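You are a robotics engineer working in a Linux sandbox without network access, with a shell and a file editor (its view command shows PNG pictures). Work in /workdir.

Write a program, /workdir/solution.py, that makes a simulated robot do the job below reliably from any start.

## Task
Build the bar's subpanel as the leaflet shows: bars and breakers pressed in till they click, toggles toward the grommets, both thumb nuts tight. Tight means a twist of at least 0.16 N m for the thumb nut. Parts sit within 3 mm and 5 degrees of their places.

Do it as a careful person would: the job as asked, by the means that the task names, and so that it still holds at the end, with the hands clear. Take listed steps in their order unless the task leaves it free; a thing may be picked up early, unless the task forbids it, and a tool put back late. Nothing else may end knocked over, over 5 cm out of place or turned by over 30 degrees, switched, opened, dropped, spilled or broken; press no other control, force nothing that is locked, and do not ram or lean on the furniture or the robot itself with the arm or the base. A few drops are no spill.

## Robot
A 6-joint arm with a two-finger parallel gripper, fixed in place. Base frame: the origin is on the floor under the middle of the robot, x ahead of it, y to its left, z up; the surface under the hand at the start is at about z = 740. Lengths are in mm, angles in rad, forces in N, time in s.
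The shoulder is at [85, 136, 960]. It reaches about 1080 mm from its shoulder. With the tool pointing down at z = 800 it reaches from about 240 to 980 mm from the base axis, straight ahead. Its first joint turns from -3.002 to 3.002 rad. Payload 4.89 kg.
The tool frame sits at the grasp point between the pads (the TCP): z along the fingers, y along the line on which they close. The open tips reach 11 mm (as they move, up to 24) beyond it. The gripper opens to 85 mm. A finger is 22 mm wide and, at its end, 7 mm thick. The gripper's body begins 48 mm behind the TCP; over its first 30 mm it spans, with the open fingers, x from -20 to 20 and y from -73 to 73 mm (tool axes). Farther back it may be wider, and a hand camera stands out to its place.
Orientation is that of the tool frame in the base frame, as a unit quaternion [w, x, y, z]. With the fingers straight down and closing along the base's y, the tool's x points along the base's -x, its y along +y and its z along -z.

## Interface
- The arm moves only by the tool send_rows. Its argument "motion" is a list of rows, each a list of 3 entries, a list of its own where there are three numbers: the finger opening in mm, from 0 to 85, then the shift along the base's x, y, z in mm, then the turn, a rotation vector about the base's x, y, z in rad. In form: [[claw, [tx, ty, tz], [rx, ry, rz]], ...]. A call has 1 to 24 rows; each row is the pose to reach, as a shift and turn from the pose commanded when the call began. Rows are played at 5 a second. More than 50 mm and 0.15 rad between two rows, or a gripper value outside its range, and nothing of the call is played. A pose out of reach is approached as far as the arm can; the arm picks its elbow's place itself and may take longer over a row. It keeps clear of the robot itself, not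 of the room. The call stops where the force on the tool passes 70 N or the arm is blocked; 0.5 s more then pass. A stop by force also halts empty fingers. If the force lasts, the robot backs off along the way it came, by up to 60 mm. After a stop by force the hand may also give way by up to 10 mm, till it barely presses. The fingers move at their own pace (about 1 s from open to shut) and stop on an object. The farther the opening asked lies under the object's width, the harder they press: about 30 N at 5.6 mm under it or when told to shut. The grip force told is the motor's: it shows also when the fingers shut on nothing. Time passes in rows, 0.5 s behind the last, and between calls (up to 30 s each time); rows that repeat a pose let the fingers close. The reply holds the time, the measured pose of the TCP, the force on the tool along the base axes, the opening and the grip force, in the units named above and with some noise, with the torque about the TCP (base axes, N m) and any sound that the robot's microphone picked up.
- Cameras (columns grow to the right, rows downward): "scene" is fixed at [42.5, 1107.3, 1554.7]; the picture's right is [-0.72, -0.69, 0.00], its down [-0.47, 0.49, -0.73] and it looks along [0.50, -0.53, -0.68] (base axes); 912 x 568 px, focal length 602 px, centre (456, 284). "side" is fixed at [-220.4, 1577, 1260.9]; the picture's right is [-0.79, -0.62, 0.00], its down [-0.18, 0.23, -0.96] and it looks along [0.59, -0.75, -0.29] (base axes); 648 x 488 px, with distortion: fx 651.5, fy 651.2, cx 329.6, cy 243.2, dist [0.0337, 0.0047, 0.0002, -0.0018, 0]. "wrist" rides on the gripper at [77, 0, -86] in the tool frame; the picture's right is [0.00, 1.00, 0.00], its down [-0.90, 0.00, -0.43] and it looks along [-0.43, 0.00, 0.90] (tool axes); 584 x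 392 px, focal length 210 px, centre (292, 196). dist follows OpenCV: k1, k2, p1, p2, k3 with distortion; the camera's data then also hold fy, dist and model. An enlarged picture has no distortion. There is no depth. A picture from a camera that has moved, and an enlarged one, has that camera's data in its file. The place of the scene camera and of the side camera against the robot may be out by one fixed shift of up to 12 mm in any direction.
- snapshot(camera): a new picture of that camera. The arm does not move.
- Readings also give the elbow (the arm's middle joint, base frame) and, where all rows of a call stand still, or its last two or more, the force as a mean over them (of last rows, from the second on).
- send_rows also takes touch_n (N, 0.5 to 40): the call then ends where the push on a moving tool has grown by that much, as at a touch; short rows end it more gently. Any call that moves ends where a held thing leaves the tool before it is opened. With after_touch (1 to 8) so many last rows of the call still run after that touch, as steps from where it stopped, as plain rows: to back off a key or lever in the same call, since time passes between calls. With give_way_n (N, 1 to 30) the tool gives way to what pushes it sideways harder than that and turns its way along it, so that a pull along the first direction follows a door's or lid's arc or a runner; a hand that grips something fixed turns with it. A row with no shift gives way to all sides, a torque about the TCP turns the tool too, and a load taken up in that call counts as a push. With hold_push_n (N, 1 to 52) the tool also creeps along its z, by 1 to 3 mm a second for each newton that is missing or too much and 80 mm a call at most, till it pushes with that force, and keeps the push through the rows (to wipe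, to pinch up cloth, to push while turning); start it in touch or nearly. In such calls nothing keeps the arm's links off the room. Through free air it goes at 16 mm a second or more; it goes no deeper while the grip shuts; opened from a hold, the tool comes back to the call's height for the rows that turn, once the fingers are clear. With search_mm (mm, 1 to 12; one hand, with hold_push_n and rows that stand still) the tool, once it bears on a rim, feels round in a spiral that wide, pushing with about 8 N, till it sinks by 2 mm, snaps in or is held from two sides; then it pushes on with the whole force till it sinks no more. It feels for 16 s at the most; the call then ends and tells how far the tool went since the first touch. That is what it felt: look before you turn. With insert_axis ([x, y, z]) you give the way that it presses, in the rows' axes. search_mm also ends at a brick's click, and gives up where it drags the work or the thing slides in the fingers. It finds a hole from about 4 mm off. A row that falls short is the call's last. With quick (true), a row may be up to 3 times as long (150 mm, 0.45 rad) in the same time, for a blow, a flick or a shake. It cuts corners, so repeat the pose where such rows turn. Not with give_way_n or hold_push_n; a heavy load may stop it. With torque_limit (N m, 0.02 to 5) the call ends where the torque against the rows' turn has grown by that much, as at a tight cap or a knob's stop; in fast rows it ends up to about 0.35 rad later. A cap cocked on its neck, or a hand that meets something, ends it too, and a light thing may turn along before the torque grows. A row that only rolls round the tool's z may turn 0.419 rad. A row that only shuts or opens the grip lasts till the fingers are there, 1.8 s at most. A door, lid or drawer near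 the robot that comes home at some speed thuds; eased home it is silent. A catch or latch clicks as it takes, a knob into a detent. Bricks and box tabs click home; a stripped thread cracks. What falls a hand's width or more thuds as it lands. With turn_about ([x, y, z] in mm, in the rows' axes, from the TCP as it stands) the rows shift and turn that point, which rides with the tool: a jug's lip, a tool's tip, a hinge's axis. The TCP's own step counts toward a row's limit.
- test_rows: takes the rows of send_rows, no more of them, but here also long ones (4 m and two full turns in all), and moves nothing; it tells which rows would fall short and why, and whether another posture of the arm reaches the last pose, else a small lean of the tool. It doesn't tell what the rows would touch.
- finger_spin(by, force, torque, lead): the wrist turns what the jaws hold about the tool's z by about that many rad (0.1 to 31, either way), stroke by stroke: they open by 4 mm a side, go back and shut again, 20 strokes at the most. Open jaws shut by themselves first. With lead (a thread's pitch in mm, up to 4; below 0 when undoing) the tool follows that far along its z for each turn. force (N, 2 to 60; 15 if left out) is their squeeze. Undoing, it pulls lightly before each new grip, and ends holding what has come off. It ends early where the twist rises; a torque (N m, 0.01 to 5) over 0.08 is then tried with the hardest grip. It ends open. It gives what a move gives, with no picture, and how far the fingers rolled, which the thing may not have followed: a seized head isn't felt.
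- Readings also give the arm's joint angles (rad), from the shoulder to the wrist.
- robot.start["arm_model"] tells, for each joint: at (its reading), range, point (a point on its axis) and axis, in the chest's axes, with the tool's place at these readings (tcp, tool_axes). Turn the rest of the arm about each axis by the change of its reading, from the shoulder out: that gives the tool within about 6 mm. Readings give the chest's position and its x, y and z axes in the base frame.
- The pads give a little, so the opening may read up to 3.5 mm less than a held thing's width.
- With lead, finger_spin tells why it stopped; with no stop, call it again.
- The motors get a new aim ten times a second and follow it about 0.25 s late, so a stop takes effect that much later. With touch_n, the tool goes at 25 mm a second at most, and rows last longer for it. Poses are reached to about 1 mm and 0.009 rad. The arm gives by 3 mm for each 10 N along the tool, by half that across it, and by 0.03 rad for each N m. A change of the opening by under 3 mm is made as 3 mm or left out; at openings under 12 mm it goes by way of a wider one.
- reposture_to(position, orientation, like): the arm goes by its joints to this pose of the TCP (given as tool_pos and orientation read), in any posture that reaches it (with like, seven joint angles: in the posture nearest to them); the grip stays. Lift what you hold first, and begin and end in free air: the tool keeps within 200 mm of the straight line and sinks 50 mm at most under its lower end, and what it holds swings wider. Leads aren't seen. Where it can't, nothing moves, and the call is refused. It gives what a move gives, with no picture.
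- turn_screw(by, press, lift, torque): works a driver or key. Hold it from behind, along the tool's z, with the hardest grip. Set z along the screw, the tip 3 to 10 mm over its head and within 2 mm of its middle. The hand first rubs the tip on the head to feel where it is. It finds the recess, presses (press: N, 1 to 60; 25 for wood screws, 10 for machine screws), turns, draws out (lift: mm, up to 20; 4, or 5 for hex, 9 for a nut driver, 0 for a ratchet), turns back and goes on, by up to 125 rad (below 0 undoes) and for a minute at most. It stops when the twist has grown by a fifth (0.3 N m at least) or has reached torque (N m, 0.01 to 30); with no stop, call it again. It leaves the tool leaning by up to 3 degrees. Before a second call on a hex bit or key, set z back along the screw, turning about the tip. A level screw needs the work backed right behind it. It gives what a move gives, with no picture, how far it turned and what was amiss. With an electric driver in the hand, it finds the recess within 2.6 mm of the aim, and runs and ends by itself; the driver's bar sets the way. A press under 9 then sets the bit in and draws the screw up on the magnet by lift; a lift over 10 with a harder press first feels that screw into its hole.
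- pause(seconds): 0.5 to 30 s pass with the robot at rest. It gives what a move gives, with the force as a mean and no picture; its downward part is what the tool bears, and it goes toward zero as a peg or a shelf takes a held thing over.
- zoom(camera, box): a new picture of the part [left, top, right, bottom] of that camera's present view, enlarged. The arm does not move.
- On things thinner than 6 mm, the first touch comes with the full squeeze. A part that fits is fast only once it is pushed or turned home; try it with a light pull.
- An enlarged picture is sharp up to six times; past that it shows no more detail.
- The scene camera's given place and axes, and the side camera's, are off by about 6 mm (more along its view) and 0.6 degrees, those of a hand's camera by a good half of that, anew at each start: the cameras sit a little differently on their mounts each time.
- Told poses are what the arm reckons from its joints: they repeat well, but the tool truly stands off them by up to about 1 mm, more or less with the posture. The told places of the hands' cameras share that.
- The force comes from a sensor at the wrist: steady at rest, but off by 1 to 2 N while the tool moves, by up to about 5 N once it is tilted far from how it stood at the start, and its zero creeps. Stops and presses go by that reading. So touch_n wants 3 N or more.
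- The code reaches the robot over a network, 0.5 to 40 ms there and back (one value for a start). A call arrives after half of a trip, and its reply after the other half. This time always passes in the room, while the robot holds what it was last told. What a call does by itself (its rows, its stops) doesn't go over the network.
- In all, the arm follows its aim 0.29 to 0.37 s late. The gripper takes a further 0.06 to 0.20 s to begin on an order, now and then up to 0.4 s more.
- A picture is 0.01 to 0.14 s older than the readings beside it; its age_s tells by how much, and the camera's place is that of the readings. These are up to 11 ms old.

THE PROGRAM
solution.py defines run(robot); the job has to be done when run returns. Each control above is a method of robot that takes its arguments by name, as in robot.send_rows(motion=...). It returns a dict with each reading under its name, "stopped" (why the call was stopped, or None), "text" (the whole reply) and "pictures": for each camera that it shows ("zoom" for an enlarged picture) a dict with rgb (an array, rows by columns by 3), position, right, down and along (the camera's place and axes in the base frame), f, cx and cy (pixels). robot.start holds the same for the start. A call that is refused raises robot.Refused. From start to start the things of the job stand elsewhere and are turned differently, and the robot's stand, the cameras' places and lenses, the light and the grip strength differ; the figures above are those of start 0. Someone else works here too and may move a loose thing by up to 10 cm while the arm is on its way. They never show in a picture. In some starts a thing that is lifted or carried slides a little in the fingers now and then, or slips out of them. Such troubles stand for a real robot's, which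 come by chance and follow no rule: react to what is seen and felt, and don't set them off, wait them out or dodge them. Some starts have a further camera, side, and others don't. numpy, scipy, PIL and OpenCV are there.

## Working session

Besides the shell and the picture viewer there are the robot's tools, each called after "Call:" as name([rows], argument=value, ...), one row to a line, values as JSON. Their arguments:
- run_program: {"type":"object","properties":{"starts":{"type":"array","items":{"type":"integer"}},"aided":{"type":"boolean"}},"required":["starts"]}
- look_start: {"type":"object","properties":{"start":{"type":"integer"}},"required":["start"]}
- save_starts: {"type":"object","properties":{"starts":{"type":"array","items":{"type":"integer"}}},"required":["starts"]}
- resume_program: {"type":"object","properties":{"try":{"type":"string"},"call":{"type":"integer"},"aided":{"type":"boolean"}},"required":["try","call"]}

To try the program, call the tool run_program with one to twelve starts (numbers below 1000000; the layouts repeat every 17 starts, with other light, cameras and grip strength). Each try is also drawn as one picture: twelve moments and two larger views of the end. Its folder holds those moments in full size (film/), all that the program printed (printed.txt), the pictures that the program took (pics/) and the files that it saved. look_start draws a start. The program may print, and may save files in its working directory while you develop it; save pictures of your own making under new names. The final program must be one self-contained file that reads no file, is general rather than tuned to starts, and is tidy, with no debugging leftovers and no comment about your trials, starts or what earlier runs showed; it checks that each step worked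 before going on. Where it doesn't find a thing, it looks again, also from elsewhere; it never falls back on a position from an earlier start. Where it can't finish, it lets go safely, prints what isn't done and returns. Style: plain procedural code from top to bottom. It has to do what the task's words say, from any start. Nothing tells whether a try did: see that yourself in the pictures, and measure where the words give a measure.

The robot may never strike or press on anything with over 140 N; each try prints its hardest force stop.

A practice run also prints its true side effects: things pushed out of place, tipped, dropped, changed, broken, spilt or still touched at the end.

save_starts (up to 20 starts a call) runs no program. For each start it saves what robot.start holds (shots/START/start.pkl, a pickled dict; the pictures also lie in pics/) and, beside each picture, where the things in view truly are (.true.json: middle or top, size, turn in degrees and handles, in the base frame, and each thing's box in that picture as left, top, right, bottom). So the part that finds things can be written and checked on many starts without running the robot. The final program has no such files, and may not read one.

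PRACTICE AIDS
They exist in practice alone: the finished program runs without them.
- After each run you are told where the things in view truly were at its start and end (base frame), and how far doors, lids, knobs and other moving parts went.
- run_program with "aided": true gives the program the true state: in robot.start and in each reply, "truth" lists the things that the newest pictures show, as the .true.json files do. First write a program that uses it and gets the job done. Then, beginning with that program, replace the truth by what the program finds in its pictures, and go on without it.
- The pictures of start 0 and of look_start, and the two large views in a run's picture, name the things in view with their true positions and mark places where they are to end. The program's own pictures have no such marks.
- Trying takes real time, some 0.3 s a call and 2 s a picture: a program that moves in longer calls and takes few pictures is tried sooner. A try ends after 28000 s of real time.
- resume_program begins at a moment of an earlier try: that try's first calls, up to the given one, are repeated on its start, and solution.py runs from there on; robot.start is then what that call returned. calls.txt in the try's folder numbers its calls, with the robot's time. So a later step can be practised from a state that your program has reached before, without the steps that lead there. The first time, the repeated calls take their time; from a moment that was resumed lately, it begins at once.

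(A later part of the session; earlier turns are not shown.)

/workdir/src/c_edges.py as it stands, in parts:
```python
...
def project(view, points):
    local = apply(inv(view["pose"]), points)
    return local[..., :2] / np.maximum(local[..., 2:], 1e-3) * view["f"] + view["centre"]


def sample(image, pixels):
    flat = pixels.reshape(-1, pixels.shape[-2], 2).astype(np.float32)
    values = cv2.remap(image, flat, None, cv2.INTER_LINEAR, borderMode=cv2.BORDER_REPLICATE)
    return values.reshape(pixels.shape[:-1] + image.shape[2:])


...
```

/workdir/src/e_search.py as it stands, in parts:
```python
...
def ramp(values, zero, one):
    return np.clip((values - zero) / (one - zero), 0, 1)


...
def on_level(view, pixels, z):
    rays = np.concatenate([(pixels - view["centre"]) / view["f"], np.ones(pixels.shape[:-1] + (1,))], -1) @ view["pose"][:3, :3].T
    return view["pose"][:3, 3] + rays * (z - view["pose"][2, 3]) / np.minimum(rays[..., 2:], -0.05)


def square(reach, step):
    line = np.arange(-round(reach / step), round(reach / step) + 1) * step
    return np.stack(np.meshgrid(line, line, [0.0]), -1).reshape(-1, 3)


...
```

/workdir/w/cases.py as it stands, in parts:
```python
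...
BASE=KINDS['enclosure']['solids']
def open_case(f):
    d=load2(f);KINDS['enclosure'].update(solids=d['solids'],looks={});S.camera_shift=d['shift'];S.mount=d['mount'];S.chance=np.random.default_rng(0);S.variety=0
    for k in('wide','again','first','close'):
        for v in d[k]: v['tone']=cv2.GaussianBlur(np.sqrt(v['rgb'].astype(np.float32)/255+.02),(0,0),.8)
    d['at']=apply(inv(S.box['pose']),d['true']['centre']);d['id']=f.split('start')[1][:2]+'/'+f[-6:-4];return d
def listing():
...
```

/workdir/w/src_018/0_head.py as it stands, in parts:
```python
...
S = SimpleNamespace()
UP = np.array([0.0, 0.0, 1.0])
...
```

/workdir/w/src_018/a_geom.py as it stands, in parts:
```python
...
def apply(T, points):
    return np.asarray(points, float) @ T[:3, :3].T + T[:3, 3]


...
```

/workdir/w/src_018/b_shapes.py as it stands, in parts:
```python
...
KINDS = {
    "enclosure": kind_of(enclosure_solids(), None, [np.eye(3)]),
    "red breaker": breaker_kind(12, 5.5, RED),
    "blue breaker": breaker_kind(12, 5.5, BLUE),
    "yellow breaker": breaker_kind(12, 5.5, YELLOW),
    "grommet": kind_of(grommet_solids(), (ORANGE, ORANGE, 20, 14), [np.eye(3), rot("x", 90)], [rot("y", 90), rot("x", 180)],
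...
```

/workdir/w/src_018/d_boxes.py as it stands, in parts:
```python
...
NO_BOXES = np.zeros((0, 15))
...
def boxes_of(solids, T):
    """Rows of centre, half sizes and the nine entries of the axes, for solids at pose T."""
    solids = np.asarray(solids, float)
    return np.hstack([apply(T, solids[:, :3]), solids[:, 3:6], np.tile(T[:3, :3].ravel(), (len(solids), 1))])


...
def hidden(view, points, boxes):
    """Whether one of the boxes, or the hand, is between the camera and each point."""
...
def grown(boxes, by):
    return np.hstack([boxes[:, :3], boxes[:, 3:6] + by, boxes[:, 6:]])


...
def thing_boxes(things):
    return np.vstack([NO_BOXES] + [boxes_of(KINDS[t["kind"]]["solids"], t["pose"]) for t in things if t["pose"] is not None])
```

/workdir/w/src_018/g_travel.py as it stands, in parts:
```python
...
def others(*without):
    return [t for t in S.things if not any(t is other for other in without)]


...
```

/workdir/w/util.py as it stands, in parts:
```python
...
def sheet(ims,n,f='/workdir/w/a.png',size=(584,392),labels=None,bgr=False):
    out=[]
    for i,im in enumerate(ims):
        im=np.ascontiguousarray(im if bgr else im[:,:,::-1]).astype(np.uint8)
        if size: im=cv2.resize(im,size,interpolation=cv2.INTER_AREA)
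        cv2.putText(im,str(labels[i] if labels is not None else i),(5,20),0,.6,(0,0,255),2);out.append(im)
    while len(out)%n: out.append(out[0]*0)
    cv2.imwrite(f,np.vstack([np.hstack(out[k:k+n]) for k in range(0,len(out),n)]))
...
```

```bash
cd /workdir; cat src/m_fit.py src/n_again.py src/o_job.py
```

```text
# ---------------------------------------------------------------- putting parts in their places

FEELING = [(0, 0)] + [(r, a + 30 * (r > 2)) for r, step in ((1.1, 60), (2.2, 36)) for a in range(0, 360, step)]
TWIST = 0.24


def measure_box(view, *without):
    """The enclosure's pose as the hand's camera sees it from here; the arm's reckoning differs a little with its posture."""
    blockers = np.vstack([blockers_of(S.box, S.held, *without), grown(placed(load_boxes(), S.tool), 1)])
    T, quality, visible = fit([view], "enclosure", S.box["pose"], [2.5, 1.6, 1.1, 0.8], (1, 1, 0.5, 0.05, 0.05, 0.15), blockers)
    say("box", quality, visible, step_of(S.box["pose"], T, S.box["pose"][:3, :3], np.zeros(3)))  #D
    shot(view, ("enclosure", T))  #D
    return T if quality > 0.45 and visible > 0.03 and np.linalg.norm(T[:3, 3] - S.box["pose"][:3, 3]) < 3 else S.box["pose"]


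def aim(move):
    """The tool pose at which the held part, as it now sits in the fingers, is at its place."""
    view = look([held_middle(), apply(S.box["pose"], move["place"][:3, 3])], np.clip(KINDS[S.held["kind"]]["radius"] + 15, 55, 110))
    measure_held(view)
    home = measure_box(view) @ move["place"] @ inv(S.held["in hand"])
    if room_for(home[None], np.array([move["width"] + 2]), obstacles(S.held))[0] < -1.5:
        raise Trouble("the " + S.held["kind"] + " has shifted too far in the fingers")
    return home


def bring_over(move):
    """Brings the held part to just over its place, and gives the tool pose at which it is home."""
    kind = KINDS[move["thing"]["kind"]]
    travel(raised(S.box["pose"] @ move["place"] @ inv(S.held["in hand"]), kind["hover"]))
    home = aim(move)
    slide(raised(home, kind["hover"]))
    if feel_down(shifted(home, kind["entry"] * UP), 6, 5):
        raise Trouble("the " + move["thing"]["kind"] + " met something over its place")
    home = aim(move)
    settle(shifted(home, kind["entry"] * UP), 0.25)
    return home


def feel_in(move, home):
    """Lowers the held part till it has found its way in, and gives the tool pose at which it is home.

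    One that stops too high has slid in the fingers or landed on a rim; from a rim it is lifted and tried a little to the side.
    """
    kind = KINDS[S.held["kind"]]

    def high():
        return ((S.tool - home) @ S.held["in hand"])[2, 3] > kind["seat"]

    for radius, angle in FEELING:
        target = shifted(home, radius * rot("z", angle)[0])
        if radius:
            rise = S.tool[2, 3] - home[2, 3] + 2.5
            follow([raised(S.tool, 2.5), shifted(target, rise * UP)])
        feel_down(shifted(target, -1.5 * UP), 4, 1)
        trace("feel", home)  #D
        if high():
            home = aim(move)
        if high() and kind["push"] > 5:
            push(9)
            push(1.5)
            trace("nudge", home)  #D
        if not high():
            return home
    raise Trouble("the " + S.held["kind"] + " does not go in")


def put_in(move):
    """Puts the held part in its place, pushes it home as far as the grip allows, lets go and looks at it."""
    thing, kind = move["thing"], KINDS[move["thing"]["kind"]]
    S.spot = apply(S.box["pose"], move["place"][:3, 3])
    home = feel_in(move, bring_over(move))
    if kind["push"] > 5:
        for force in (kind["push"] / 2, kind["push"], kind["push"]):
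            if not S.clicked:
                push(force)
                trace("push", home)  #D
        push(1.5)
        trace("eased", home)  #D
    release(move["width"] + 6)
    thing["pose"] = S.box["pose"] @ move["place"] @ frame(None, max(0, S.tool[2, 3] - home[2, 3]) * UP)
    draw_back(55)
    inspect(thing)


def inspect(thing):
    """Measures, from where the hand is, how a part sits in the enclosure."""
    view = look(middle_of(thing), np.clip(KINDS[thing["kind"]]["radius"] + 20, 70, 130))
    to_box = S.box["pose"] @ inv(measure_box(view))
    T, quality, _ = max((fit([view], thing["kind"], shifted(inv(to_box) @ thing["pose"], z * UP), [3, 2, 1.3, 0.9], (3, 3, 5, 3, 3, 3),
                             blockers_of(thing)) for z in (0, -4, 4)), key=lambda f: f[1])
    shot(view, (thing["kind"], T))  #D
    say("inspect", thing["kind"], quality, apply(inv(S.box["pose"]), (to_box @ T)[:3, 3]), np.degrees(np.arccos(T[2, 2])))  #D
    if quality < 0.55:
        raise Trouble("the " + thing["kind"] + " is not seen in its place")
    thing["pose"] = to_box @ T


def misfit(thing, place):
    """How far a part is beside its place and above it (mm), and turned out of it (degrees)."""
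    T, alike = inv(S.box["pose"]) @ thing["pose"], KINDS[thing["kind"]]["alike"]
    turns = [heading(T[:3, 0])] if alike > 2 else (0, 180)[:alike]
    return np.linalg.norm(T[:2, 3] - place[:2]), T[2, 3] - place[2], min(angle_between(T, rot("z", a)) for a in turns)


def sits_in(thing, place):
    beside, above, turned = misfit(thing, place)
    return beside < 3.5 and -4 < above < KINDS[thing["kind"]]["seat"] + 1.5 and turned < 9 and thing.get("refusals", 0) < 2


def pressing_pose(thing):
    """The tool pose in which the lowest edge of the shut finger tips is on the part's spot, with room to push it down."""
    point, roll = apply(thing["pose"], KINDS[thing["kind"]]["spot"]), solve_arm(S.tool)[0][5]
    tools, merits = [], []
    for turn in range(0, 360, 45):
        for axis, lean in [("y", 0)] + [(axis, s * lean) for axis in "xy" for s in (-1, 1) for lean in (4, 8, 13, 20, 28)]:
            R = S.box["pose"][:3, :3] @ rot("z", turn) @ rot(axis, lean) @ DOWN
            edge = -np.sign(np.round(R[2, :2], 2)) * [11, 7]
            tools.append(frame(R, point - R @ [*edge, tip_reach(0)]))
            merits.append(-abs(lean) / 10 - abs(solve_arm(tools[-1])[0][5] - roll) / 20 - 0.1 * (turn % 90 > 0))
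    tools, shut = np.array(tools), np.zeros(len(tools))
    room = np.minimum(room_for(frame(None, 3 * UP) @ tools, shut, obstacles()) + 3,
                      room_for(frame(None, -3 * UP) @ tools, shut, obstacles(thing), (0, 14)))
    merits = ease(tools, room, 1.5) + merits
    if merits.max() == -np.inf:
        raise Trouble("there is no room to press the " + thing["kind"])
    say("pressing", room[merits.argmax()], np.degrees(np.arccos(-tools[merits.argmax()][2, 2])))  #D
    return tools[merits.argmax()]


def press(thing):
    """Presses the part home with the tips of the shut fingers."""
    target = pressing_pose(thing)
    travel(raised(target, 38), 0)
    settle(raised(target, 38), 0.6)
    feel_down(shifted(target, 3 * UP), 5, 5) or feel_down(shifted(target, -4 * UP), 4, 1)
    trace("tips", target)  #D
    for force in (18, 32, 48) if KINDS[thing["kind"]]["clicks"] else (15,):
        if not S.clicked:
            push(force)
            trace("press", target)  #D
    push(1.5)
    draw_back(50)
    set_gap(70)
    inspect(thing)


def straddle(thing, place):
    """Sets the open fingers round a thumb nut's head, as upright as the arm's reach allows."""
    head = apply(S.box["pose"], [*place[:2], place[2] + max(0, misfit(thing, place)[1]) + 22])
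    roll = np.array(np.clip(solve_arm(S.tool)[0][5], -2, 2))
    for lean in np.arange(0, 12, 0.5):
        z = rot("z", outward(head)) @ rot("y", -lean) @ -UP
        target = tool_poses(head + 5.5 * UP + z * (3.5 - 0.3 * lean - tip_reach(24)), z, roll)
        if reachable(np.array([target, shifted(target, -8 * UP)]), 1).all():
            break
    travel(raised(target, 30), 38)
    if feel_down(target, 5, 4):
        raise Trouble("the fingers met something beside the thumb nut")
    settle(target, 0.4)
    say("straddle lean", lean); S.target = target  #D


def spin(by):
    """Turns what is between the fingers; tells whether it took the full twist."""
    reply = note(S.robot.finger_spin(by=by, force=15, torque=TWIST, lead=np.sign(by)))
    S.gap = reply["finger_gap"]
    say("spin", by, S.tool[:3, 3] - S.target[:3, 3], "rolled", reply.get("fingers rolled"), reply.get("strokes"), "F", S.force, "M", reply["moment"], "gap", S.gap, reply["stopped"])  #D
    return "rose to the torque" in str(reply["stopped"])


def run_down():
    """Spins the thumb nut down its thread, with the hand kept over it; tells whether it took the twist twice running."""
    over = S.tool
    for _ in range(5):
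        if spin(12.5):
            return spin(1.5)
        over = shifted(over, -S.reply.get("fingers rolled", 0) / (2 * np.pi) * UP)
        set_gap(38)
        settle(over, 0.6)
    return False


def tighten(thing, place):
    """Tightens a thumb nut; one that binds on the way is backed off and started again."""
    bound = False
    for _ in range(4):
        if not sits_in(thing, place):
            raise Trouble("the thumb nut has left its stud")
        straddle(thing, place)
        start = S.tool
        if bound:
            spin(-5.0)
        bound = run_down()
        thing["pose"] = shifted(thing["pose"], min(0, S.tool[2, 3] - start[2, 3]) * UP)
        set_gap(38)
        draw_back(40)
        inspect(thing)
        if bound and misfit(thing, place)[1] < 2.5:
            return
    raise Trouble("the thumb nut does not run down")


def secure(thing, place):
    """Presses or tightens a part that sits in its place, and makes sure that it is home."""
    kind = KINDS[thing["kind"]]
    S.spot = middle_of(thing)
    thing["refusals"] = thing.get("refusals", 0) + 1
    if thing["kind"] == "thumb nut":
        tighten(thing, place)
    elif (not S.clicked if kind["clicks"] else misfit(thing, place)[1] > 1.5) and kind["spot"]:
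        press(thing)
    beside, above, turned = misfit(thing, place)
    say("SECURE", thing["kind"], beside, above, turned, S.clicked)  #D
    if kind["clicks"] and not S.clicked:
        raise Trouble("the " + thing["kind"] + " did not click")
    if not kind["clicks"] and (beside > 2.5 or above > 2.5 or turned > 4):
        raise Trouble("the " + thing["kind"] + " does not sit home")
    thing["placed"] = True
    if kind["clicks"]:
        solids = kind["solids"] + [*place, 0, 0, 0, 0, 0]
        KINDS["enclosure"].update(solids=np.vstack([KINDS["enclosure"]["solids"], solids]), looks={})
        S.things = others(thing)
# ---------------------------------------------------------------- finding a part that has fallen or been moved


def tilts():
    """Rotations that turn a part's six faces, and directions spread evenly between them, upward."""
    k = np.arange(56) + 0.5
    heights, angles = 1 - k / 28, k * np.pi * (3 - np.sqrt(5))
    faces = [rot("x", a) for a in (0, 90, 180, 270)] + [rot("y", 90), rot("y", -90)]
    return faces + [rot("y", -np.degrees(np.arccos(z))) @ rot("z", np.degrees(a)) for z, a in zip(heights, angles)]


def climb(views, name, T, step, blockers):
    """Turns and shifts the pose, in ever smaller steps, to where the kind suits the views best."""
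    kind = KINDS[name]
    grid = np.stack(np.meshgrid(*[(-1, 0, 1)] * 3), -1).reshape(-1, 3)
    shifts = np.stack(np.meshgrid(*[np.arange(-2, 3)] * 3), -1).reshape(-1, 3) * 0.6
    for size in step * np.array([1, 1, 0.7, 0.5, 0.35]):
        middle = apply(T, kind["middle"])
        poses = [frame(R, middle) @ shifted(T, -middle) for R in Rotation.from_rotvec(grid * 1.5 * size / kind["radius"]).as_matrix()]
        scores = np.mean([likeness(v, name, poses, shifts * size, size, blockers) for v in views], 0)
        k, m = np.unravel_index(scores.argmax(), scores.shape)
        T = shifted(poses[k], shifts[m] * size)
    return T


def guesses_askew(views, name, centre, reach, rise, blockers, count):
    """Rough poses of the kind, turned any way, with its middle within reach beside the centre and within rise of its height.

    Each view scores each turn on a level grid; a cell in space takes the scores of the points that it hides in the views.
    """
    kind = KINDS[name]
    step = np.clip(kind["radius"] / 7, 3.5, 12)
    cells = np.vstack([square(reach, step) + centre + z * UP for z in np.arange(-rise, rise + 1, step)])
    cells = cells[(cells[:, 2] > S.bench + 3) & (room_around(cells, without_pins(blockers)) > 1)]
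    grids = [np.unique(np.rint((on_level(v, project(v, cells), centre[2]) - centre) / step), axis=0, return_inverse=True) for v in views]
    guesses = []
    for R in tilts():
        poses = [frame(rot("z", a) @ R, centre) @ frame(None, -kind["middle"]) for a in range(0, 360, 15)]
        scores = sum(likeness(v, name, poses, points * step, step).astype(np.float32)[:, cell.ravel()] for v, (points, cell) in zip(views, grids))
        best = scores.max(0)
        for _ in range(12):
            m = best.argmax()
            guesses.append((best[m], shifted(poses[scores[:, m].argmax()], cells[m] - centre), cells[m]))
            best[np.abs(cells - cells[m]).max(1) < 2.5 * step] = 0
    poses = np.array([T for _, T, _ in sorted(guesses, key=lambda g: -g[0])])
    own = boxes_of(kind["solids"], frame())
    gaps = np.minimum(least_gaps(poses, own, without_pins(blockers), 30), lowest(placed(own, poses)).min(1) - S.bench)
    poses = poses[(gaps > -1.5 * step - 3) & (gaps < 1.5 * step + 12)]
    merits = [np.mean([likeness(v, name, [T], square(step, step), step, blockers).max() for v in views]) for T in poses]
    return poses[np.argsort(merits)[::-1][:count]]


def search_askew(views, name, centre, reach, rise, blockers, count):
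    """Exact poses of the kind, turned any way, with how well they suit the views, best first."""
    step = np.clip(KINDS[name]["radius"] / 7, 3.5, 12)
    return sorted((refine(views, name, climb(views, name, T, step, blockers), blockers, 6, 10)
                   for T in guesses_askew(views, name, centre, reach, rise, blockers, count)), key=lambda f: -f[1])


def look_round(spot, margin):
    """Enlarged pictures of a spot from above and from two more sides."""
    views = []
    for turn, slants in ((0, (13, 26, 40, 52)), (110, (22, 10, 35, 50)), (-110, (22, 10, 35, 50))):
        facings = [outward(spot) + share * turn for share in (1, 0.7, 0.35)]
        if any(go_look(spot, distance, facings, slants) for distance in (370, 450, 560)):
            views.append(look(spot, margin))
    return views


def lost_things():
    return [t for t in S.things if t["pose"] is None]


def examine(spot, place):
    """Checks the loose parts round a spot, and searches there for those that are missing."""
    spot = np.array([*spot[:2], S.bench + 30])
    views = look_round(spot, 150)
    S.examined = views  #D
    for thing in S.things:
        if not thing["placed"] and thing["pose"] is not None and np.linalg.norm((middle_of(thing) - spot)[:2]) < 150:
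            blockers = blockers_of(thing)
            best = best_views(views, middle_of(thing), 0.7 * KINDS[thing["kind"]]["radius"], blockers, 2)
            T, quality = refine(best, thing["kind"], thing["pose"], blockers) if best else (thing["pose"], 1)
            say("recheck", thing["kind"], quality)  #D
            thing["pose"] = T if quality > LIKELY else None
    for thing in lost_things() if views else ():
        name, kind, blockers = thing["kind"], KINDS[thing["kind"]], blockers_of()
        found = [(t["pose"], t["quality"] + 0.04) for t in sightings(views, name, 1, blockers, kind["usual"] + kind["unusual"])[:1]]
        if not found or found[0][1] < 0.72:
            poses = search_askew(views, name, spot, 130, blockers) + [S.box["pose"] @ frame(None, place)]
            found += [refine(views, name, T, blockers, 6, 10) for T in poses]
        found = [(T, quality) for T, quality in found if quality > 0.48 and not overlaps(dict(kind=name, pose=T), blockers)]
        say("seek", name, [(q, apply(T, kind["middle"])) for T, q in sorted(found, key=lambda f: -f[1])[:3]])  #D
        if found:
            thing["pose"] = max(found, key=lambda f: f[1])[0]
            own = thing_boxes([thing])
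            S.clutter = S.clutter[(point_gaps(S.clutter[:, :3], own).min(1) > 12) | (S.clutter[:, 3] > 20)]
        for v in views: shot(v, (name, thing["pose"]))  #D


def look_again(spot, place):
    """Looks round the spot; a part that is still missing is sought in the enclosure and then all over the bench."""
    examine(spot, place)
    if lost_things() and 40 < np.linalg.norm((spot - S.box["pose"][:3, 3])[:2]) < 300:
        examine(S.box["pose"][:3, 3], place)
    for tile in sorted(apply(S.box["pose"], [(x, y, 0) for x, y in NEAR_TILES + FAR_TILES]), key=lambda p: np.linalg.norm(p - spot)):
        if not lost_things():
            return
        if any(go_look(tile, distance, [outward(tile)]) for distance in (440, 520, 620)):
            view, name = look(tile, 170), lost_things()[0]["kind"]
            for guess in sightings([view], name, 1, blockers_of(), KINDS[name]["usual"] + KINDS[name]["unusual"])[:1]:
                examine(middle_of(guess), place)
    if lost_things():
        raise Trouble("the " + lost_things()[0]["kind"] + " is nowhere to be seen")
# ---------------------------------------------------------------- the job


def put_aside():
    """Sets the held part down on a free spot, in any rest that the grip allows."""
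    thing = S.held
    thing["mishaps"] += 1
    picks = [dict(thing=thing, grasp=inv(thing["in hand"]), width=thing["width"], merit=0)]
    for shunned in (S.spot, None):
        for rest in rests_from(thing, S.tool @ thing["in hand"]):
            moves = settings_for(thing, picks, rest, obstacles(thing), shunned)
            if moves:
                return set_down(moves[0])
    raise Trouble("there is no room to set down the " + thing["kind"])


def after_slip():
    """A part that slipped is lost, unless the fingers have caught it again in some other way."""
    thing, S.spot = S.held, held_middle()
    gap = note(S.robot.pause(seconds=1))["finger_gap"]
    say("after slip", gap, S.reply["finger_force"], S.force)  #D
    if gap > 2.5:
        thing.update(width=gap, mishaps=3)
        if lowest(placed(load_boxes(), S.tool)).min() > S.bench + 30:
            return
        release(open_gap(gap))
    thing["pose"], S.held = None, None


def free_hand():
    """Lifts the hand clear and empties it."""
    if S.held is not None and not holds():
        after_slip()
    slide(hover_over(S.tool, S.reply["finger_gap"], load_boxes()), 12)
    if S.held is not None:
        spot = S.spot
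        put_aside()
        S.spot = spot


def do_step(name, place):
    """Gets one part to its place. After any trouble the hand is emptied and the things near by are looked at anew."""
    troubles, troubled, S.clicked = 0, False, False
    for _ in range(30):
        S.variety = 0.5 * (troubles > 1)
        try:
            if troubled:
                free_hand()
                look_again(S.spot, place)
                troubled = False
            loose = [t for t in S.things if t["kind"] == name and not t["placed"]][:1 if name == "bar" else None]
            for thing in loose:
                if sits_in(thing, place):
                    return secure(thing, place)
            move = plan(loose, place)
            if check_from_above(move):
                take(move)
                if "down" in move:
                    set_down(move)
                else:
                    put_in(move)
        except (Trouble, S.robot.Refused) as trouble:
            say("TROUBLE", trouble, S.tool[:3, 3], apply(inv(S.box["pose"]), S.tool[:3, 3]), "gap", S.reply["finger_gap"], str(S.reply["stopped"])[:48])  #D
            troubles, troubled = troubles + 1 + 3 * troubled * bool(lost_things()), True
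            if troubles > 10:
                raise
    raise Trouble("the " + name + " did not get to its place")


def withdraw():
    """Lets go of anything that is still held and takes the hand up, clear of the work."""
    for _ in range(4):
        try:
            free_hand()
            slide(raised(S.tool, max(0, S.bench + 220 - S.tool[2, 3])))
            return
        except (Trouble, S.robot.Refused):
            continue


def run(robot):
    begin(robot)
    done = 0
    try:
        survey()
        save_state()  #D
        for name, place in STEPS:
            do_step(name, place)
            done += 1
    except (Trouble, robot.Refused) as trouble:
        print("Stopped:", trouble)
        print("Not done:", ", ".join(name for name, _ in STEPS[done:]))
    withdraw()
    if done == len(STEPS):
        print("The subpanel is built.")
    say("END", done, "MB", __import__("resource").getrusage(0).ru_maxrss // 1024, "cpu", time.process_time())  #D
```

```bash
cd /workdir/w; cat cases.py t25.py dev.py dbg.py ed.py util.py; cat sum.sh tl.sh
```

```text
from dev import *
BASE=KINDS['enclosure']['solids']
def open_case(f):
    d=load2(f);KINDS['enclosure'].update(solids=d['solids'],looks={});S.camera_shift=d['shift'];S.mount=d['mount'];S.chance=np.random.default_rng(0);S.variety=0
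    for k in('wide','again','first','close'):
        for v in d[k]: v['tone']=cv2.GaussianBlur(np.sqrt(v['rgb'].astype(np.float32)/255+.02),(0,0),.8)
    d['at']=apply(inv(S.box['pose']),d['true']['centre']);d['id']=f.split('start')[1][:2]+'/'+f[-6:-4];return d
def listing():
    if os.path.exists('cases.json'): return json.load(open('cases.json'))
    out=[];seen=[]
    for f in sorted(glob.glob('/workdir/runs/018*/case*.pkl')):
        d=pickle.load(open(f,'rb'));c=np.array(d['true']['centre']);at=apply(inv(d['things'][0]['pose']),c)
        if any(r==f[:-10] and n==d['name'] and np.linalg.norm(c-p)<12 for r,n,p in seen): continue
        seen.append((f[:-10],d['name'],c))
        out.append(dict(f=f,name=d['name'],at=at.tolist(),inbox=bool(abs(at[0])<125 and abs(at[1])<92),off=float(np.linalg.norm((c-d['spot'])[:2])),tilt=d['true']['tilt']))
    json.dump(out,open('cases.json','w'));return out
from cases import *
for c in [c for c in listing() if c['inbox'] and c['name']!='cover'][int(sys.argv[1])::2]:
    d=open_case(c['f']);name=d['name'];kind=KINDS[name];B=blockers_of();t0=time.time()
    G=guesses_askew(d['again'],name,apply(S.box['pose'],[0,0,45]),120,44,B,200);t1=time.time()-t0
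    M=(G@np.r_[kind['middle'],1])[:,:3];spots=[]
    for m in M:
        if all(np.linalg.norm(m-s)>.8*kind['radius'] for s in spots): spots.append(m)
    e=[np.linalg.norm(s-d['true']['centre']) for s in spots[:8]]
    print(d['id'],name,d['at'].round(),c['tilt'],'lost',len(lost_things()),'err',np.round(e[:5]),f'{t1:.0f}s',flush=True)
import sys,glob,json,time,pickle,re,os
sys.path.insert(0,'/workdir/w')
from util import *
for f in sorted(glob.glob('/workdir/src/*.py')): exec(compile(open(f).read(),f,'exec'))
np.set_printoptions(precision=2,suppress=True,linewidth=160)
S.clicked=False;S.camera_shift=np.zeros(3)
def mkview(c):
    tone=cv2.GaussianBlur(np.sqrt(c['rgb'].astype(np.float32)/255+.02),(0,0),.8)
    R=np.stack([c['right'],c['down'],c['along']],1);u,s,vt=np.linalg.svd(R)
    T=frame(u@vt,c['position'])
    return dict(pose=T,told=T,f=c['f'],centre=np.array([c['cx'],c['cy']])-.5,tone=tone,rgb=c['rgb'],hand=NO_BOXES)
def draw(v,name,T,col=(0,255,0),im=None,step=None):
    im=v['rgb'].copy() if im is None else im
    sc=v['f']/np.linalg.norm(v['pose'][:3,3]-T[:3,3])
    P=seen_edges(KINDS[name]['solids'],apply(inv(T),v['pose'][:3,3]),T[2,:3],step or 4/sc)[0]
    for u in project(v,apply(T,P)):
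        if abs(u).max()<5000: cv2.circle(im,tuple(np.round(u*16).astype(int).tolist()),6,col,-1,cv2.LINE_AA,4)
    return im
def truth(i):
    T={}
    for f in glob.glob(f'/workdir/shots/{i%17}/pics/*.true.json'):
        for t in json.load(open(f))['things']: T[(t['name'],tuple(t['centre']))]=t
    return list(T.values())
def mk(v,err): return dict(v,pose=nudged(v['told'],err),tone=cv2.GaussianBlur(np.sqrt(v['rgb'].astype(np.float32)/255+.02),(0,0),.8))
def load(L,pat='00[89]'):
    f=sorted(glob.glob(f'/workdir/runs/{pat}_start{L+17}/survey.pkl'))[-1]
    d=pickle.load(open(f,'rb'))
    for k in('cal','tiles','wide'): d[k]=[mk(v,d['err']) for v in d[k]]
    st=pickle.load(open(f'/workdir/shots/{L}/start.pkl','rb'));measure_arm(st)
    S.bench=d['T'][2,3];S.camera_error=d['err'];S.things=[];S.held=None;S.gap=85.;S.clutter=NO_BOXES
    return d
def load2(f):
    d=pickle.load(open(f,'rb'));L=int(re.findall(r'start(\d+)',f)[-1])%17
    st=pickle.load(open(f'/workdir/shots/{L}/start.pkl','rb'));measure_arm(st)
    if 'groups' in d: d['groups']=[[mk(v,d['err']) for v in g] for g in d['groups']]
    S.things=d['things'];S.box=S.things[0];S.bench=S.box['pose'][2,3];S.boards=d['boards'];S.clutter=d['clutter'];S.free_bench=d['hull'];S.camera_error=d['err'];S.held=None;S.gap=85.
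    S.lens=mkview(st['pictures']['wrist']);note(st);S.mount=inv(S.tool)@S.lens['pose']
    return d
CORN=np.array([[a,b,c] for a in(-1,1) for b in(-1,1) for c in(-1,1)])
def topmap(extra=(),x=(-480,800),y=(-280,340),sc=.75):
    B=inv(S.box['pose']);im=np.full((int((y[1]-y[0])*sc),int((x[1]-x[0])*sc),3),255,np.uint8)
    def px(p): q=apply(B,p);return np.stack([(q[...,0]-x[0])*sc,(y[1]-q[...,1])*sc],-1).astype(np.int32)
    def put(boxes,line=None):
        for b in boxes[np.argsort(2*boxes[:,2]-lowest(boxes))]:
            c=b[:3]+(CORN*b[3:6])@b[6:].reshape(3,3).T;h=c[:,2].max()-S.bench
            col=cv2.applyColorMap(np.uint8([[np.sqrt(np.clip(h/290,0,1))*255]]),cv2.COLORMAP_TURBO)[0,0,::-1].tolist()
            H=cv2.convexHull(px(c))
            if line: cv2.polylines(im,[H],True,line)
            else: cv2.fillConvexPoly(im,H,col)
    put(S.boards,(255,0,0));put(thing_boxes(S.things),(90,90,90));put(S.clutter)
    for e in extra: put(e,(255,0,255))
    cv2.polylines(im,[px(np.column_stack([S.free_bench[:,0],np.full(len(S.free_bench),740)]))],True,(0,160,0))
    cv2.circle(im,tuple(px(S.base).tolist()),8,(0,0,0),-1)
    return im
def pic(f,gap=85):
    c=json.load(open(f[:-4]+'.json'));c['rgb']=cv2.imread(f)[...,::-1].copy()
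    v=mkview(c);v['tool']=v['told']@inv(S.mount);v['hand']=placed(hand_boxes(gap),v['tool']);v['pose']=nudged(v['told'],S.camera_error);return v
def fresh(L):
    st=pickle.load(open(f'/workdir/shots/{L%17}/start.pkl','rb'));measure_arm(st);note(st)
    S.camera_error=np.zeros(6);S.lens=mkview(st['pictures']['wrist']);S.mount=inv(S.tool)@S.lens['pose'];S.bench=740.;S.things=[];S.held=None;S.gap=85.;S.clutter=NO_BOXES;S.boards=NO_BOXES
    S.chance=np.random.default_rng(0);S.variety=0
def say(*w): print(*[np.round(x,2) if isinstance(x,(float,np.ndarray,np.floating)) else x for x in w])
def shot(*a): pass
import resource,atexit
def rss(): return resource.getrusage(resource.RUSAGE_SELF).ru_maxrss//1024
atexit.register(lambda:print('peak MB',rss(),'cpu',round(time.process_time())))
def raw_of(run,t,k=0,gap=85):
    "the raw picture behind the k-th overlay at time t"
    o=sorted(glob.glob(f'/workdir/runs/{run}/s*_{t}.jpg'))[k];o=cv2.resize(cv2.imread(o),(73,49),interpolation=cv2.INTER_AREA).astype(int)
    if S.__dict__.get('thumbs',(None,))[0]!=run:
        fs=sorted(glob.glob(f'/workdir/runs/{run}/pics/*zoom.png'));S.thumbs=(run,fs,np.array([cv2.resize(cv2.imread(f),(73,49),interpolation=cv2.INTER_AREA) for f in fs]))
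    f=S.thumbs[1][np.abs(S.thumbs[2]-o).mean((1,2,3)).argmin()]
    c=json.load(open(f[:-4]+'.json'));c['rgb']=cv2.imread(f)[...,::-1].copy();c['position']=np.array(c['position'])-S.camera_shift
    v=mkview(c);v['tool']=v['told']@inv(S.mount);v['hand']=placed(hand_boxes(gap),v['tool']);v['pose']=nudged(v['told'],S.camera_error);v['file']=f;return v
def open_run(run):
    d=load2(f'/workdir/runs/{run}/state.pkl');st=pickle.load(open(f'/workdir/shots/{int(run.split("start")[1])%17}/start.pkl','rb'))
    S.camera_shift=d.get('shift',np.zeros(3));S.mount=d.get('mount',frame(S.mount[:3,:3],CAMERA));S.chance=np.random.default_rng(0);S.variety=0
    return [l.split() for l in open(f'/workdir/runs/{run}/log.txt')]
import pickle, time
T0 = time.time()


def say(*words):
    def short(w):
        if isinstance(w, (np.ndarray, list, tuple)): return "(" + " ".join(short(x) for x in w) + ")"
        return f"{w:.2f}".rstrip("0").rstrip(".") if isinstance(w, (float, np.floating)) else str(w)
    with open("log.txt", "a") as f: print(f"{S.reply['t']:.0f}s", *map(short, words), file=f)


def step_of(A, B, axes, middle):
    return np.round(np.concatenate([axes.T @ (apply(B, middle) - apply(A, middle)), np.degrees(axes.T @ turn_of(B[:3, :3] @ A[:3, :3].T))]), 1)


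SHOTS = [0]


def shot(view, *fits):
    im = view["rgb"].copy()
    for name, T in fits:
        if T is None: continue
        sc = view["f"] / np.linalg.norm(view["pose"][:3, 3] - T[:3, 3])
        P = seen_edges(KINDS[name]["solids"], apply(inv(T), view["pose"][:3, 3]), T[2, :3], 7 / sc)[0]
        for u in project(view, apply(T, P)):
            if abs(u).max() < 5000: cv2.circle(im, tuple(np.round(u * 16).astype(int).tolist()), 10, (0, 255, 0), -1, cv2.LINE_AA, 4)
    SHOTS[0] += 1
    cv2.imwrite(f"s{SHOTS[0]:03d}_{S.reply['t']:.0f}.jpg", im[..., ::-1])


def save_state(name="state.pkl"):
    pickle.dump(dict(things=S.things, boards=S.boards, clutter=S.clutter, hull=S.free_bench, err=S.camera_error, gap=S.gap, shift=S.camera_shift, mount=S.mount), open(name, "wb"))


def trace(tag, home):
    r = S.reply
    say(tag, "dz", S.tool[2, 3] - home[2, 3], "dxy", S.tool[:2, 3] - home[:2, 3], "F", S.force, "gap", r["finger_gap"], str(r["stopped"])[:42])
def sub(f,a,b):
    f='/workdir/src/'+[g for g in __import__('os').listdir('/workdir/src') if g.startswith(f+'_')][0]
    s=open(f).read(); assert s.count(a)==1,(f,a,s.count(a))
    open(f,'w').write(s.replace(a,b))
def swap(f,name,new):
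    import re
    f='/workdir/src/'+[g for g in __import__('os').listdir('/workdir/src') if g.startswith(f+'_')][0]
    s=open(f).read(); m=re.search(r'^def '+name+r'\(.*?(?=\n\n\n|\n*\Z)',s,re.S|re.M); assert m,(f,name)
    out=s[:m.start()]+new.strip('\n')+s[m.end():]
    open(f,'w').write(out.replace('\n\n\n\n\n\n','\n\n\n').rstrip('\n')+'\n')
import cv2,numpy as np,pickle
def sheet(ims,n,f='/workdir/w/a.png',size=(584,392),labels=None,bgr=False):
    out=[]
    for i,im in enumerate(ims):
        im=np.ascontiguousarray(im if bgr else im[:,:,::-1]).astype(np.uint8)
        if size: im=cv2.resize(im,size,interpolation=cv2.INTER_AREA)
        cv2.putText(im,str(labels[i] if labels is not None else i),(5,20),0,.6,(0,0,255),2);out.append(im)
    while len(out)%n: out.append(out[0]*0)
    cv2.imwrite(f,np.vstack([np.hstack(out[k:k+n]) for k in range(0,len(out),n)]))
def shots(run,*times,n=3,size=(584,392)):
    import glob
    fs=[f for f in sorted(glob.glob(f'/workdir/runs/{run}/s*.jpg')) if any(t[0]<=int(f[:-4].split('_')[-1])<=t[1] if isinstance(t,tuple) else int(f[:-4].split('_')[-1])==t for t in times)]
    sheet([cv2.imread(f) for f in fs],n,labels=[f.split('/')[-1][:-4] for f in fs],bgr=True,size=size)
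#!/bin/bash
# summary of a run's logs
for d in /workdir/runs/$1_start*; do echo "== $(basename $d)"; grep -E "${2:-TROUBLE|seek|after slip|NOT ARR|END|closer}" $d/log.txt | sed 's/stopped in row//; s/the held thing left the tool.*/left/; s/slipped out of the fingers/SLIP/' | cut -c1-${3:-170}; done
#!/bin/bash
grep -E "DROP|CASE|TROUBLE|FAILED|GONE|SECURE|TWIN|take.*narrow" /workdir/runs/$1/log.txt | python3 -c "
import sys,re
for l in sys.stdin:
    l=re.sub(r'(\d)\.\d+(?=[ )])',lambda m:m.group(0)[:4] if m.group(0).startswith('0.') else m.group(1),l.strip())
    l=l.replace(' breaker','').replace('the ','').replace('slipped out of fingers','SLIP').replace('stopped in row','row')
    if 'TROUBLE' in l: l=re.sub(r' \([^)]*\) (\([^)]*\)) gap',r' \1 g',l).replace(' None','')[:100]
    if 'CASE' in l: l=re.sub(r'\) \(0\.\d+ \(.*','',l).replace('true ','')
    if 'SECURE' in l: l=' '.join(l.split()[:3])
    if ' take ' in l and 'narrow' in l: l=' '.join(l.split()[:5])+' lean '+l.split()[-2]
    print(l)
" | sed -n "${2:-1,400}p"
```

```bash
cd /workdir/w; cat torture.py; cat > t26.py <<'E'
from cases import *
def changed_spots(before, after, radius, known):
    ground = apply(S.box["pose"], square(150, 1.0).reshape(301, 301, 3)[40:-40] + 40 * UP)
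    old, new = (sample(v["tone"], project(v, ground)) for v in (before, after))
    old = old * np.median(new / old, (0, 1))
    change = np.maximum(ndimage.minimum_filter(old, (3, 3, 1)) - new, new - ndimage.maximum_filter(old, (3, 3, 1))).max(2)
    change = ramp(change, 0.02, 0.12)
    if len(known):
        far = on_level(after, project(after, ground), S.bench)
        m = np.concatenate([hidden(dict(after,hand=NO_BOXES), r, known) for r in far.reshape(13,-1,3)]).reshape(change.shape)
        change[m]=0
    score = ndimage.gaussian_filter(change, 0.45 * radius, mode="constant")
    peaks = (score == ndimage.maximum_filter(score, int(radius) | 1)) & (score > 0.01)
    return ground[peaks][np.argsort(-score[peaks])], np.sort(score[peaks])[::-1], change, new
ims=[];lab=[]
for c in [c for c in listing() if c['inbox'] and c['name']!='cover']:
    d=open_case(c['f']);name=d['name'];kind=KINDS[name]
    known=np.vstack([boxes_of(d['solids'][len(BASE):],S.box['pose']) if len(d['solids'])>len(BASE) else NO_BOXES,thing_boxes(others(S.box))])
    P,sc,ch,new=changed_spots(d['first'][0],d['again'][0],kind['radius'],grown(known,3))
    v=d['again'][0];t=on_level(v,project(v,np.array(d['true']['centre'])),S.bench+40)
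    print(d['id'],name,d['at'].round(),'err',np.linalg.norm(P-t,axis=1)[:3].round(),sc[:3],'lat',np.linalg.norm((t-d['true']['centre'])[:2]).round(), 'dpose',np.linalg.norm(d['first'][0]['pose'][:3,3]-v['pose'][:3,3]).round(1))
    ims+=[(new[::-1]**2*255).clip(0,255),np.repeat(ch[::-1,:,None]*255,3,2)];lab+=[d['id'],'']
sheet(ims[:48],6,size=(301,221),labels=lab)
E
OMP_NUM_THREADS=1 python3 t26.py
```

```text
DROPPED, CASES = set(), [0]
_bring_over, _do_step = bring_over, do_step
RNG = np.random.default_rng(int(time.time() * 1000) % 100000 + __import__("os").getpid())


def bring_over(move):
    key = tuple(move["place"][:3, 3].round())
    if key not in DROPPED:
        DROPPED.add(key)
        thing, kind = S.held, KINDS[S.held["kind"]]
        T = raised(S.box["pose"] @ move["place"] @ inv(thing["in hand"]), kind["hover"])
        way = route(S.tool, T, thing["width"], obstacles(thing), load_boxes(), 8)
        at = apply(inv(S.box["pose"]), (np.array(way) @ thing["in hand"] @ np.r_[kind["middle"], 1])[:, :3])
        ok = np.flatnonzero((np.abs(at[:, 0]) < 122) & (np.abs(at[:, 1]) < 88))
        far = np.linalg.norm(at[ok, :2] - at[-1, :2], axis=1) > 4
        k = RNG.choice(ok, p=(far + 0.15) / (far + 0.15).sum())
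        follow(way[:k + 1][::-1][::3][::-1])
        say("DROP", thing["kind"], at[k])
        S.held = None
        set_gap(open_gap(thing["width"]))
        note(S.robot.pause(seconds=1))
        slide(raised(S.tool, 30))
        S.held = thing
        set_gap(0)
    return _bring_over(move)


def slim(v):
    return {k: v[k] for k in ("rgb", "pose", "told", "f", "centre", "hand", "tool")}


def true_middle(name, seen):
    names = ("neutral bar", "ground bar") if name == "bar" else ("cable grommet",) if name == "grommet" else ("subpanel cover",) if name == "cover" else (name,)
    known = [middle_of(t) for t in S.things if t["kind"] == name and t["pose"] is not None]
    known += [apply(S.box["pose"], np.add(p, KINDS[n]["middle"])) for n, p in S.finished if n == name]
    left = [t for t in seen if t["name"] in names and all(np.linalg.norm(np.array(t["centre"]) - k) > 9 for k in known)]
    left.sort(key=lambda t: np.linalg.norm(np.array(t["centre"]) - S.spot))
    return left[0] if left else None


def truth_now():
    t = note(S.robot.pause(seconds=0.5)).get("truth")
    t = S.robot.snapshot(camera="scene").get("truth")
    return list(t["things"] if isinstance(t, dict) else t)


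_look = look


def look(points=None, margin=0):
    reply = [None]
    zoom = S.robot.zoom
    class R:
        def __getattr__(self, k): return getattr(robot, k)
        def zoom(self, **kw):
            reply[0] = zoom(**kw); return reply[0]
    robot, S.robot = S.robot, R()
    try:
        view = _look(points, margin)
    finally:
        S.robot = robot
    t = reply[0].get("truth") or []
    view["truth"] = list(t["things"] if isinstance(t, dict) else t)
    return view


def look_again(spot, place):
    spot = np.array([*spot[:2], S.bench + 30])
    views = look_round(spot, 150)
    for thing in S.things:
        if not thing["placed"] and thing["pose"] is not None and np.linalg.norm((middle_of(thing) - spot)[:2]) < 150:
            blockers = blockers_of(thing)
            best = best_views(views, middle_of(thing), 0.7 * KINDS[thing["kind"]]["radius"], blockers, 2)
            T, quality = refine(best, thing["kind"], thing["pose"], blockers) if best else (thing["pose"], 1)
            thing["pose"] = T if quality > LIKELY and not thing.pop("askew", False) else None
    for thing in lost_things():
        name, kind, blockers = thing["kind"], KINDS[thing["kind"]], blockers_of()
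        again = []
        for old in S.first_views:
            way = route(S.tool, old["tool"], 85, obstacles())
            if way:
                follow(way, 85)
                again.append(look(apply(S.box["pose"], [0, 0, 30]), 135))
        true = true_middle(name, [t for v in views + again for t in v["truth"]] + truth_now())
        if true is None or true["centre"][2] < 700:
            say("GONE", name, true)
            S.things = others(thing)
            raise Trouble("gone")
        middle = np.array(true["centre"]) + RNG.uniform(-1, 1, 3) * [5, 5, 12]
        close = look_round(middle, kind["radius"] + 25)
        CASES[0] += 1
        pickle.dump(dict(name=name, true=true, spot=spot, place=place, middle=middle, wide=[slim(v) for v in views], again=[slim(v) for v in again],
                         first=[slim(v) for v in S.first_views], close=[slim(v) for v in close], things=S.things, boards=S.boards, clutter=S.clutter,
                         hull=S.free_bench, err=S.camera_error, solids=KINDS["enclosure"]["solids"], shift=S.camera_shift, mount=S.mount), open(f"case{CASES[0]:02d}.pkl", "wb"))
        found = search_askew(close, name, middle, 0.3 * kind["radius"], 22, blockers, 12) if close else []
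        found += [refine(close, name, S.box["pose"] @ frame(None, place), blockers, 6, 10)]
        found = sorted([(T, q) for T, q in found if not overlaps(dict(kind=name, pose=T), blockers)], key=lambda f: -f[1])
        say("CASE", CASES[0], name, "true", apply(inv(S.box["pose"]), true["centre"]), true.get("tilt"), [(q, apply(T, kind["middle"]) - true["centre"], np.degrees(np.arccos(T[2, 2]))) for T, q in found[:2]])
        if not found:
            raise Trouble("not found")
        thing.update(pose=found[0][0], askew=True)
        for v in close: shot(v, (name, thing["pose"]))
        S.spot = middle_of(thing)


def do_step(name, place):
    S.finished = S.__dict__.get("finished", [])
    try:
        if not any(t["kind"] == name and not t["placed"] for t in S.things):
            return
        _do_step(name, place)
        S.finished.append((name, place))
    except (Trouble, S.robot.Refused, IndexError) as trouble:
        say("FAILED", name, trouble)
        withdraw()
        bad = [t for t in S.things if t["kind"] == name and not t["placed"]]
        bad = [t for t in bad if t["pose"] is None] or sorted(bad, key=lambda t: np.linalg.norm(middle_of(t) - S.box["pose"][:3, 3]))
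        if bad:
            bad[0]["placed"] = True
            if bad[0]["pose"] is None:
                S.things = others(bad[0])
68/01 bar [-95.  25.  42.] err [  4. 229.  82.] [0.48 0.05 0.04] lat 1.0 dpose 0.9
68/03 bar [  9. -19.  21.] err [  4. 114. 159.] [0.65 0.5  0.27] lat 3.0 dpose 1.1
68/04 main breaker [ 45. -12.  45.] err [ 50. 141. 192.] [0.53 0.24 0.12] lat 1.0 dpose 1.2
68/05 red breaker [42. -6. 31.] err [ 14. 100.  49.] [0.52 0.44 0.39] lat 1.0 dpose 0.6
68/07 blue breaker [-1. -7. 75.] err [147.  71. 111.] [0.43 0.34 0.21] lat 9.0 dpose 0.6
68/11 red breaker [56. -3. 31.] err [ 10.  84. 174.] [0.54 0.45 0.21] lat 1.0 dpose 0.2
68/13 yellow breaker [27. 11. 54.] err [108.  64.  42.] [0.45 0.31 0.28] lat 3.0 dpose 0.2
68/17 blue breaker [ 90. -40.  62.] err [48. 80. 62.] [0.57 0.45 0.37] lat 2.0 dpose 0.8
71/02 bar [-30. -54.   9.] err [  3. 153.] [0.59 0.02] lat 7.0 dpose 0.7
71/03 bar [73. 42. 27.] err [  6. 123. 188.] [0.59 0.15 0.05] lat 3.0 dpose 0.7
71/09 main breaker [-107.  -63.   89.] err [ 58. 230.] [0.64 0.24] lat 26.0 dpose 0.7
71/10 red breaker [28. -1. 32.] err [ 38.  98. 139.] [0.36 0.27 0.15] lat 2.0 dpose 0.4
71/13 blue breaker [ 24. -45.  40.] err [ 19. 141. 135.] [0.54 0.28 0.16] lat 0.0 dpose 0.7
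75/01 bar [-66.  -2.  18.] err [  5.  88. 193.] [0.49 0.34 0.22] lat 8.0 dpose 0.9
75/06 bar [35. 43. 27.] err [  2. 159. 133.] [0.53 0.33 0.18] lat 3.0 dpose 1.0
75/07 bar [14. 35. 25.] err [  1. 141. 143.] [0.64 0.34 0.25] lat 4.0 dpose 0.8
75/08 main breaker [-21.  -5.  42.] err [ 26. 159.] [0.56 0.06] lat 1.0 dpose 0.9
75/09 red breaker [ 1. 30. 43.] err [ 16. 105. 107.] [0.57 0.44 0.19] lat 1.0 dpose 0.6
75/12 yellow breaker [43. -2. 32.] err [ 91.  16. 111.] [0.5  0.47 0.45] lat 1.0 dpose 1.2
75/16 red breaker [ -0. -63.  37.] err [  8. 157. 185.] [0.57 0.48 0.45] lat 1.0 dpose 0.8
75/22 grommet [ 90. -56.  19.] err [ 12.  91. 154.] [0.91 0.91 0.81] lat 1.0 dpose 0.4
75/31 thumb nut [-20.  35.  75.] err [210. 171. 167.] [0.84 0.83 0.82] lat 13.0 dpose 1.0
78/07 bar [35.  5. 17.] err [  3. 116.  98.] [0.59 0.59 0.54] lat 4.0 dpose 0.3
78/10 red breaker [ 29. -40.  31.] err [ 23. 104. 141.] [0.62 0.37 0.19] lat 1.0 dpose 0.9
78/12 blue breaker [40. 22. 40.] err [  4. 108. 124.] [0.64 0.39 0.37] lat 0.0 dpose 0.3
78/13 red breaker [ 30. -52.  32.] err [ 13.  65. 102.] [0.66 0.62 0.39] lat 1.0 dpose 0.4
78/24 yellow breaker [ 2. -8. 77.] err [141.  86. 106.] [0.42 0.33 0.16] lat 9.0 dpose 1.1
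78/28 blue breaker [20. 34. 63.] err [136. 132.  29.] [0.41 0.36 0.35] lat 7.0 dpose 0.5
78/31 red breaker [ 83. -46.  61.] err [ 28. 136. 118.] [0.82 0.32 0.31] lat 1.0 dpose 0.4
78/32 grommet [-51. -83.  62.] err [160. 195.  11.] [0.99 0.93 0.88] lat 7.0 dpose 0.5
80/02 bar [-54. -56.  10.] err [  3. 120. 155.] [0.6  0.02 0.02] lat 10.0 dpose 0.8
80/03 bar [66. 36. 27.] err [  3. 220. 194.] [0.61 0.22 0.19] lat 3.0 dpose 1.0
80/05 main breaker [-31.  -8.  44.] err [  8. 188.] [0.6  0.05] lat 1.0 dpose 1.0
80/06 red breaker [ 53. -41.  32.] err [  4. 170. 143.] [0.82 0.24 0.13] lat 3.0 dpose 0.8
80/07 blue breaker [ 16. -50.  43.] err [  3. 144.] [0.73 0.25] lat 1.0 dpose 0.7
80/08 yellow breaker [ 54. -11.  28.] err [ 12. 160.] [0.55 0.24] lat 4.0 dpose 0.3
80/11 red breaker [ 61. -60.  47.] err [  6. 145. 190.] [0.74 0.49 0.25] lat 3.0 dpose 0.5
80/14 grommet [ 77. -58.  20.] err [ 11. 144. 116.] [0.88 0.87 0.87] lat 8.0 dpose 0.6
80/18 thumb nut [-75.  58.  75.] err [154. 219.  60.] [0.76 0.76 0.73] lat 6.0 dpose 1.1
80/20 thumb nut [103.  -0.  81.] err [264. 236.  74.] [0.81 0.78 0.76] lat 17.0 dpose 0.9
81/02 bar [-40.  18.  25.] err [  9. 174. 126.] [0.56 0.08 0.07] lat 5.0 dpose 0.4
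81/05 bar [-45. -58.  12.] err [  4.  75. 136.] [0.65 0.16 0.15] lat 8.0 dpose 0.7
81/06 bar [86. 24. 38.] err [  3. 146. 222.] [0.57 0.16 0.15] lat 0.0 dpose 0.7
81/08 main breaker [ 49. -49.  52.] err [ 11. 126. 158.] [0.67 0.07 0.06] lat 1.0 dpose 0.7
81/09 red breaker [-18.  15.  54.] err [21. 87. 95.] [0.63 0.17 0.16] lat 4.0 dpose 0.4
81/11 blue breaker [110.  36.  90.] err [125.   2. 225.] [0.64 0.53 0.17] lat 16.0 dpose 0.6
81/13 yellow breaker [ 78. -36.  45.] err [ 91.  20. 187.] [0.64 0.55 0.17] lat 0.0 dpose 0.7
81/15 blue breaker [ 73. -32.  55.] err [ 12.  93. 192.] [0.76 0.49 0.16] lat 1.0 dpose 1.0
81/17 thumb nut [70.  7. 87.] err [206.  92.  54.] [0.75 0.7  0.58] lat 10.0 dpose 0.4
84/01 bar [ 31. -65.   9.] err [ 5. 74.] [0.54 0.09] lat 2.0 dpose 0.8
84/02 bar [ 35. -13.  17.] err [  3. 115. 127.] [0.59 0.34 0.13] lat 4.0 dpose 1.0
84/03 main breaker [-53. -23.  41.] err [ 24. 143. 170.] [0.67 0.05 0.03] lat 0.0 dpose 0.4
84/05 red breaker [ 54. -22.  32.] err [90. 26.] [0.7  0.52] lat 1.0 dpose 0.5
peak MB 285 cpu 20
```

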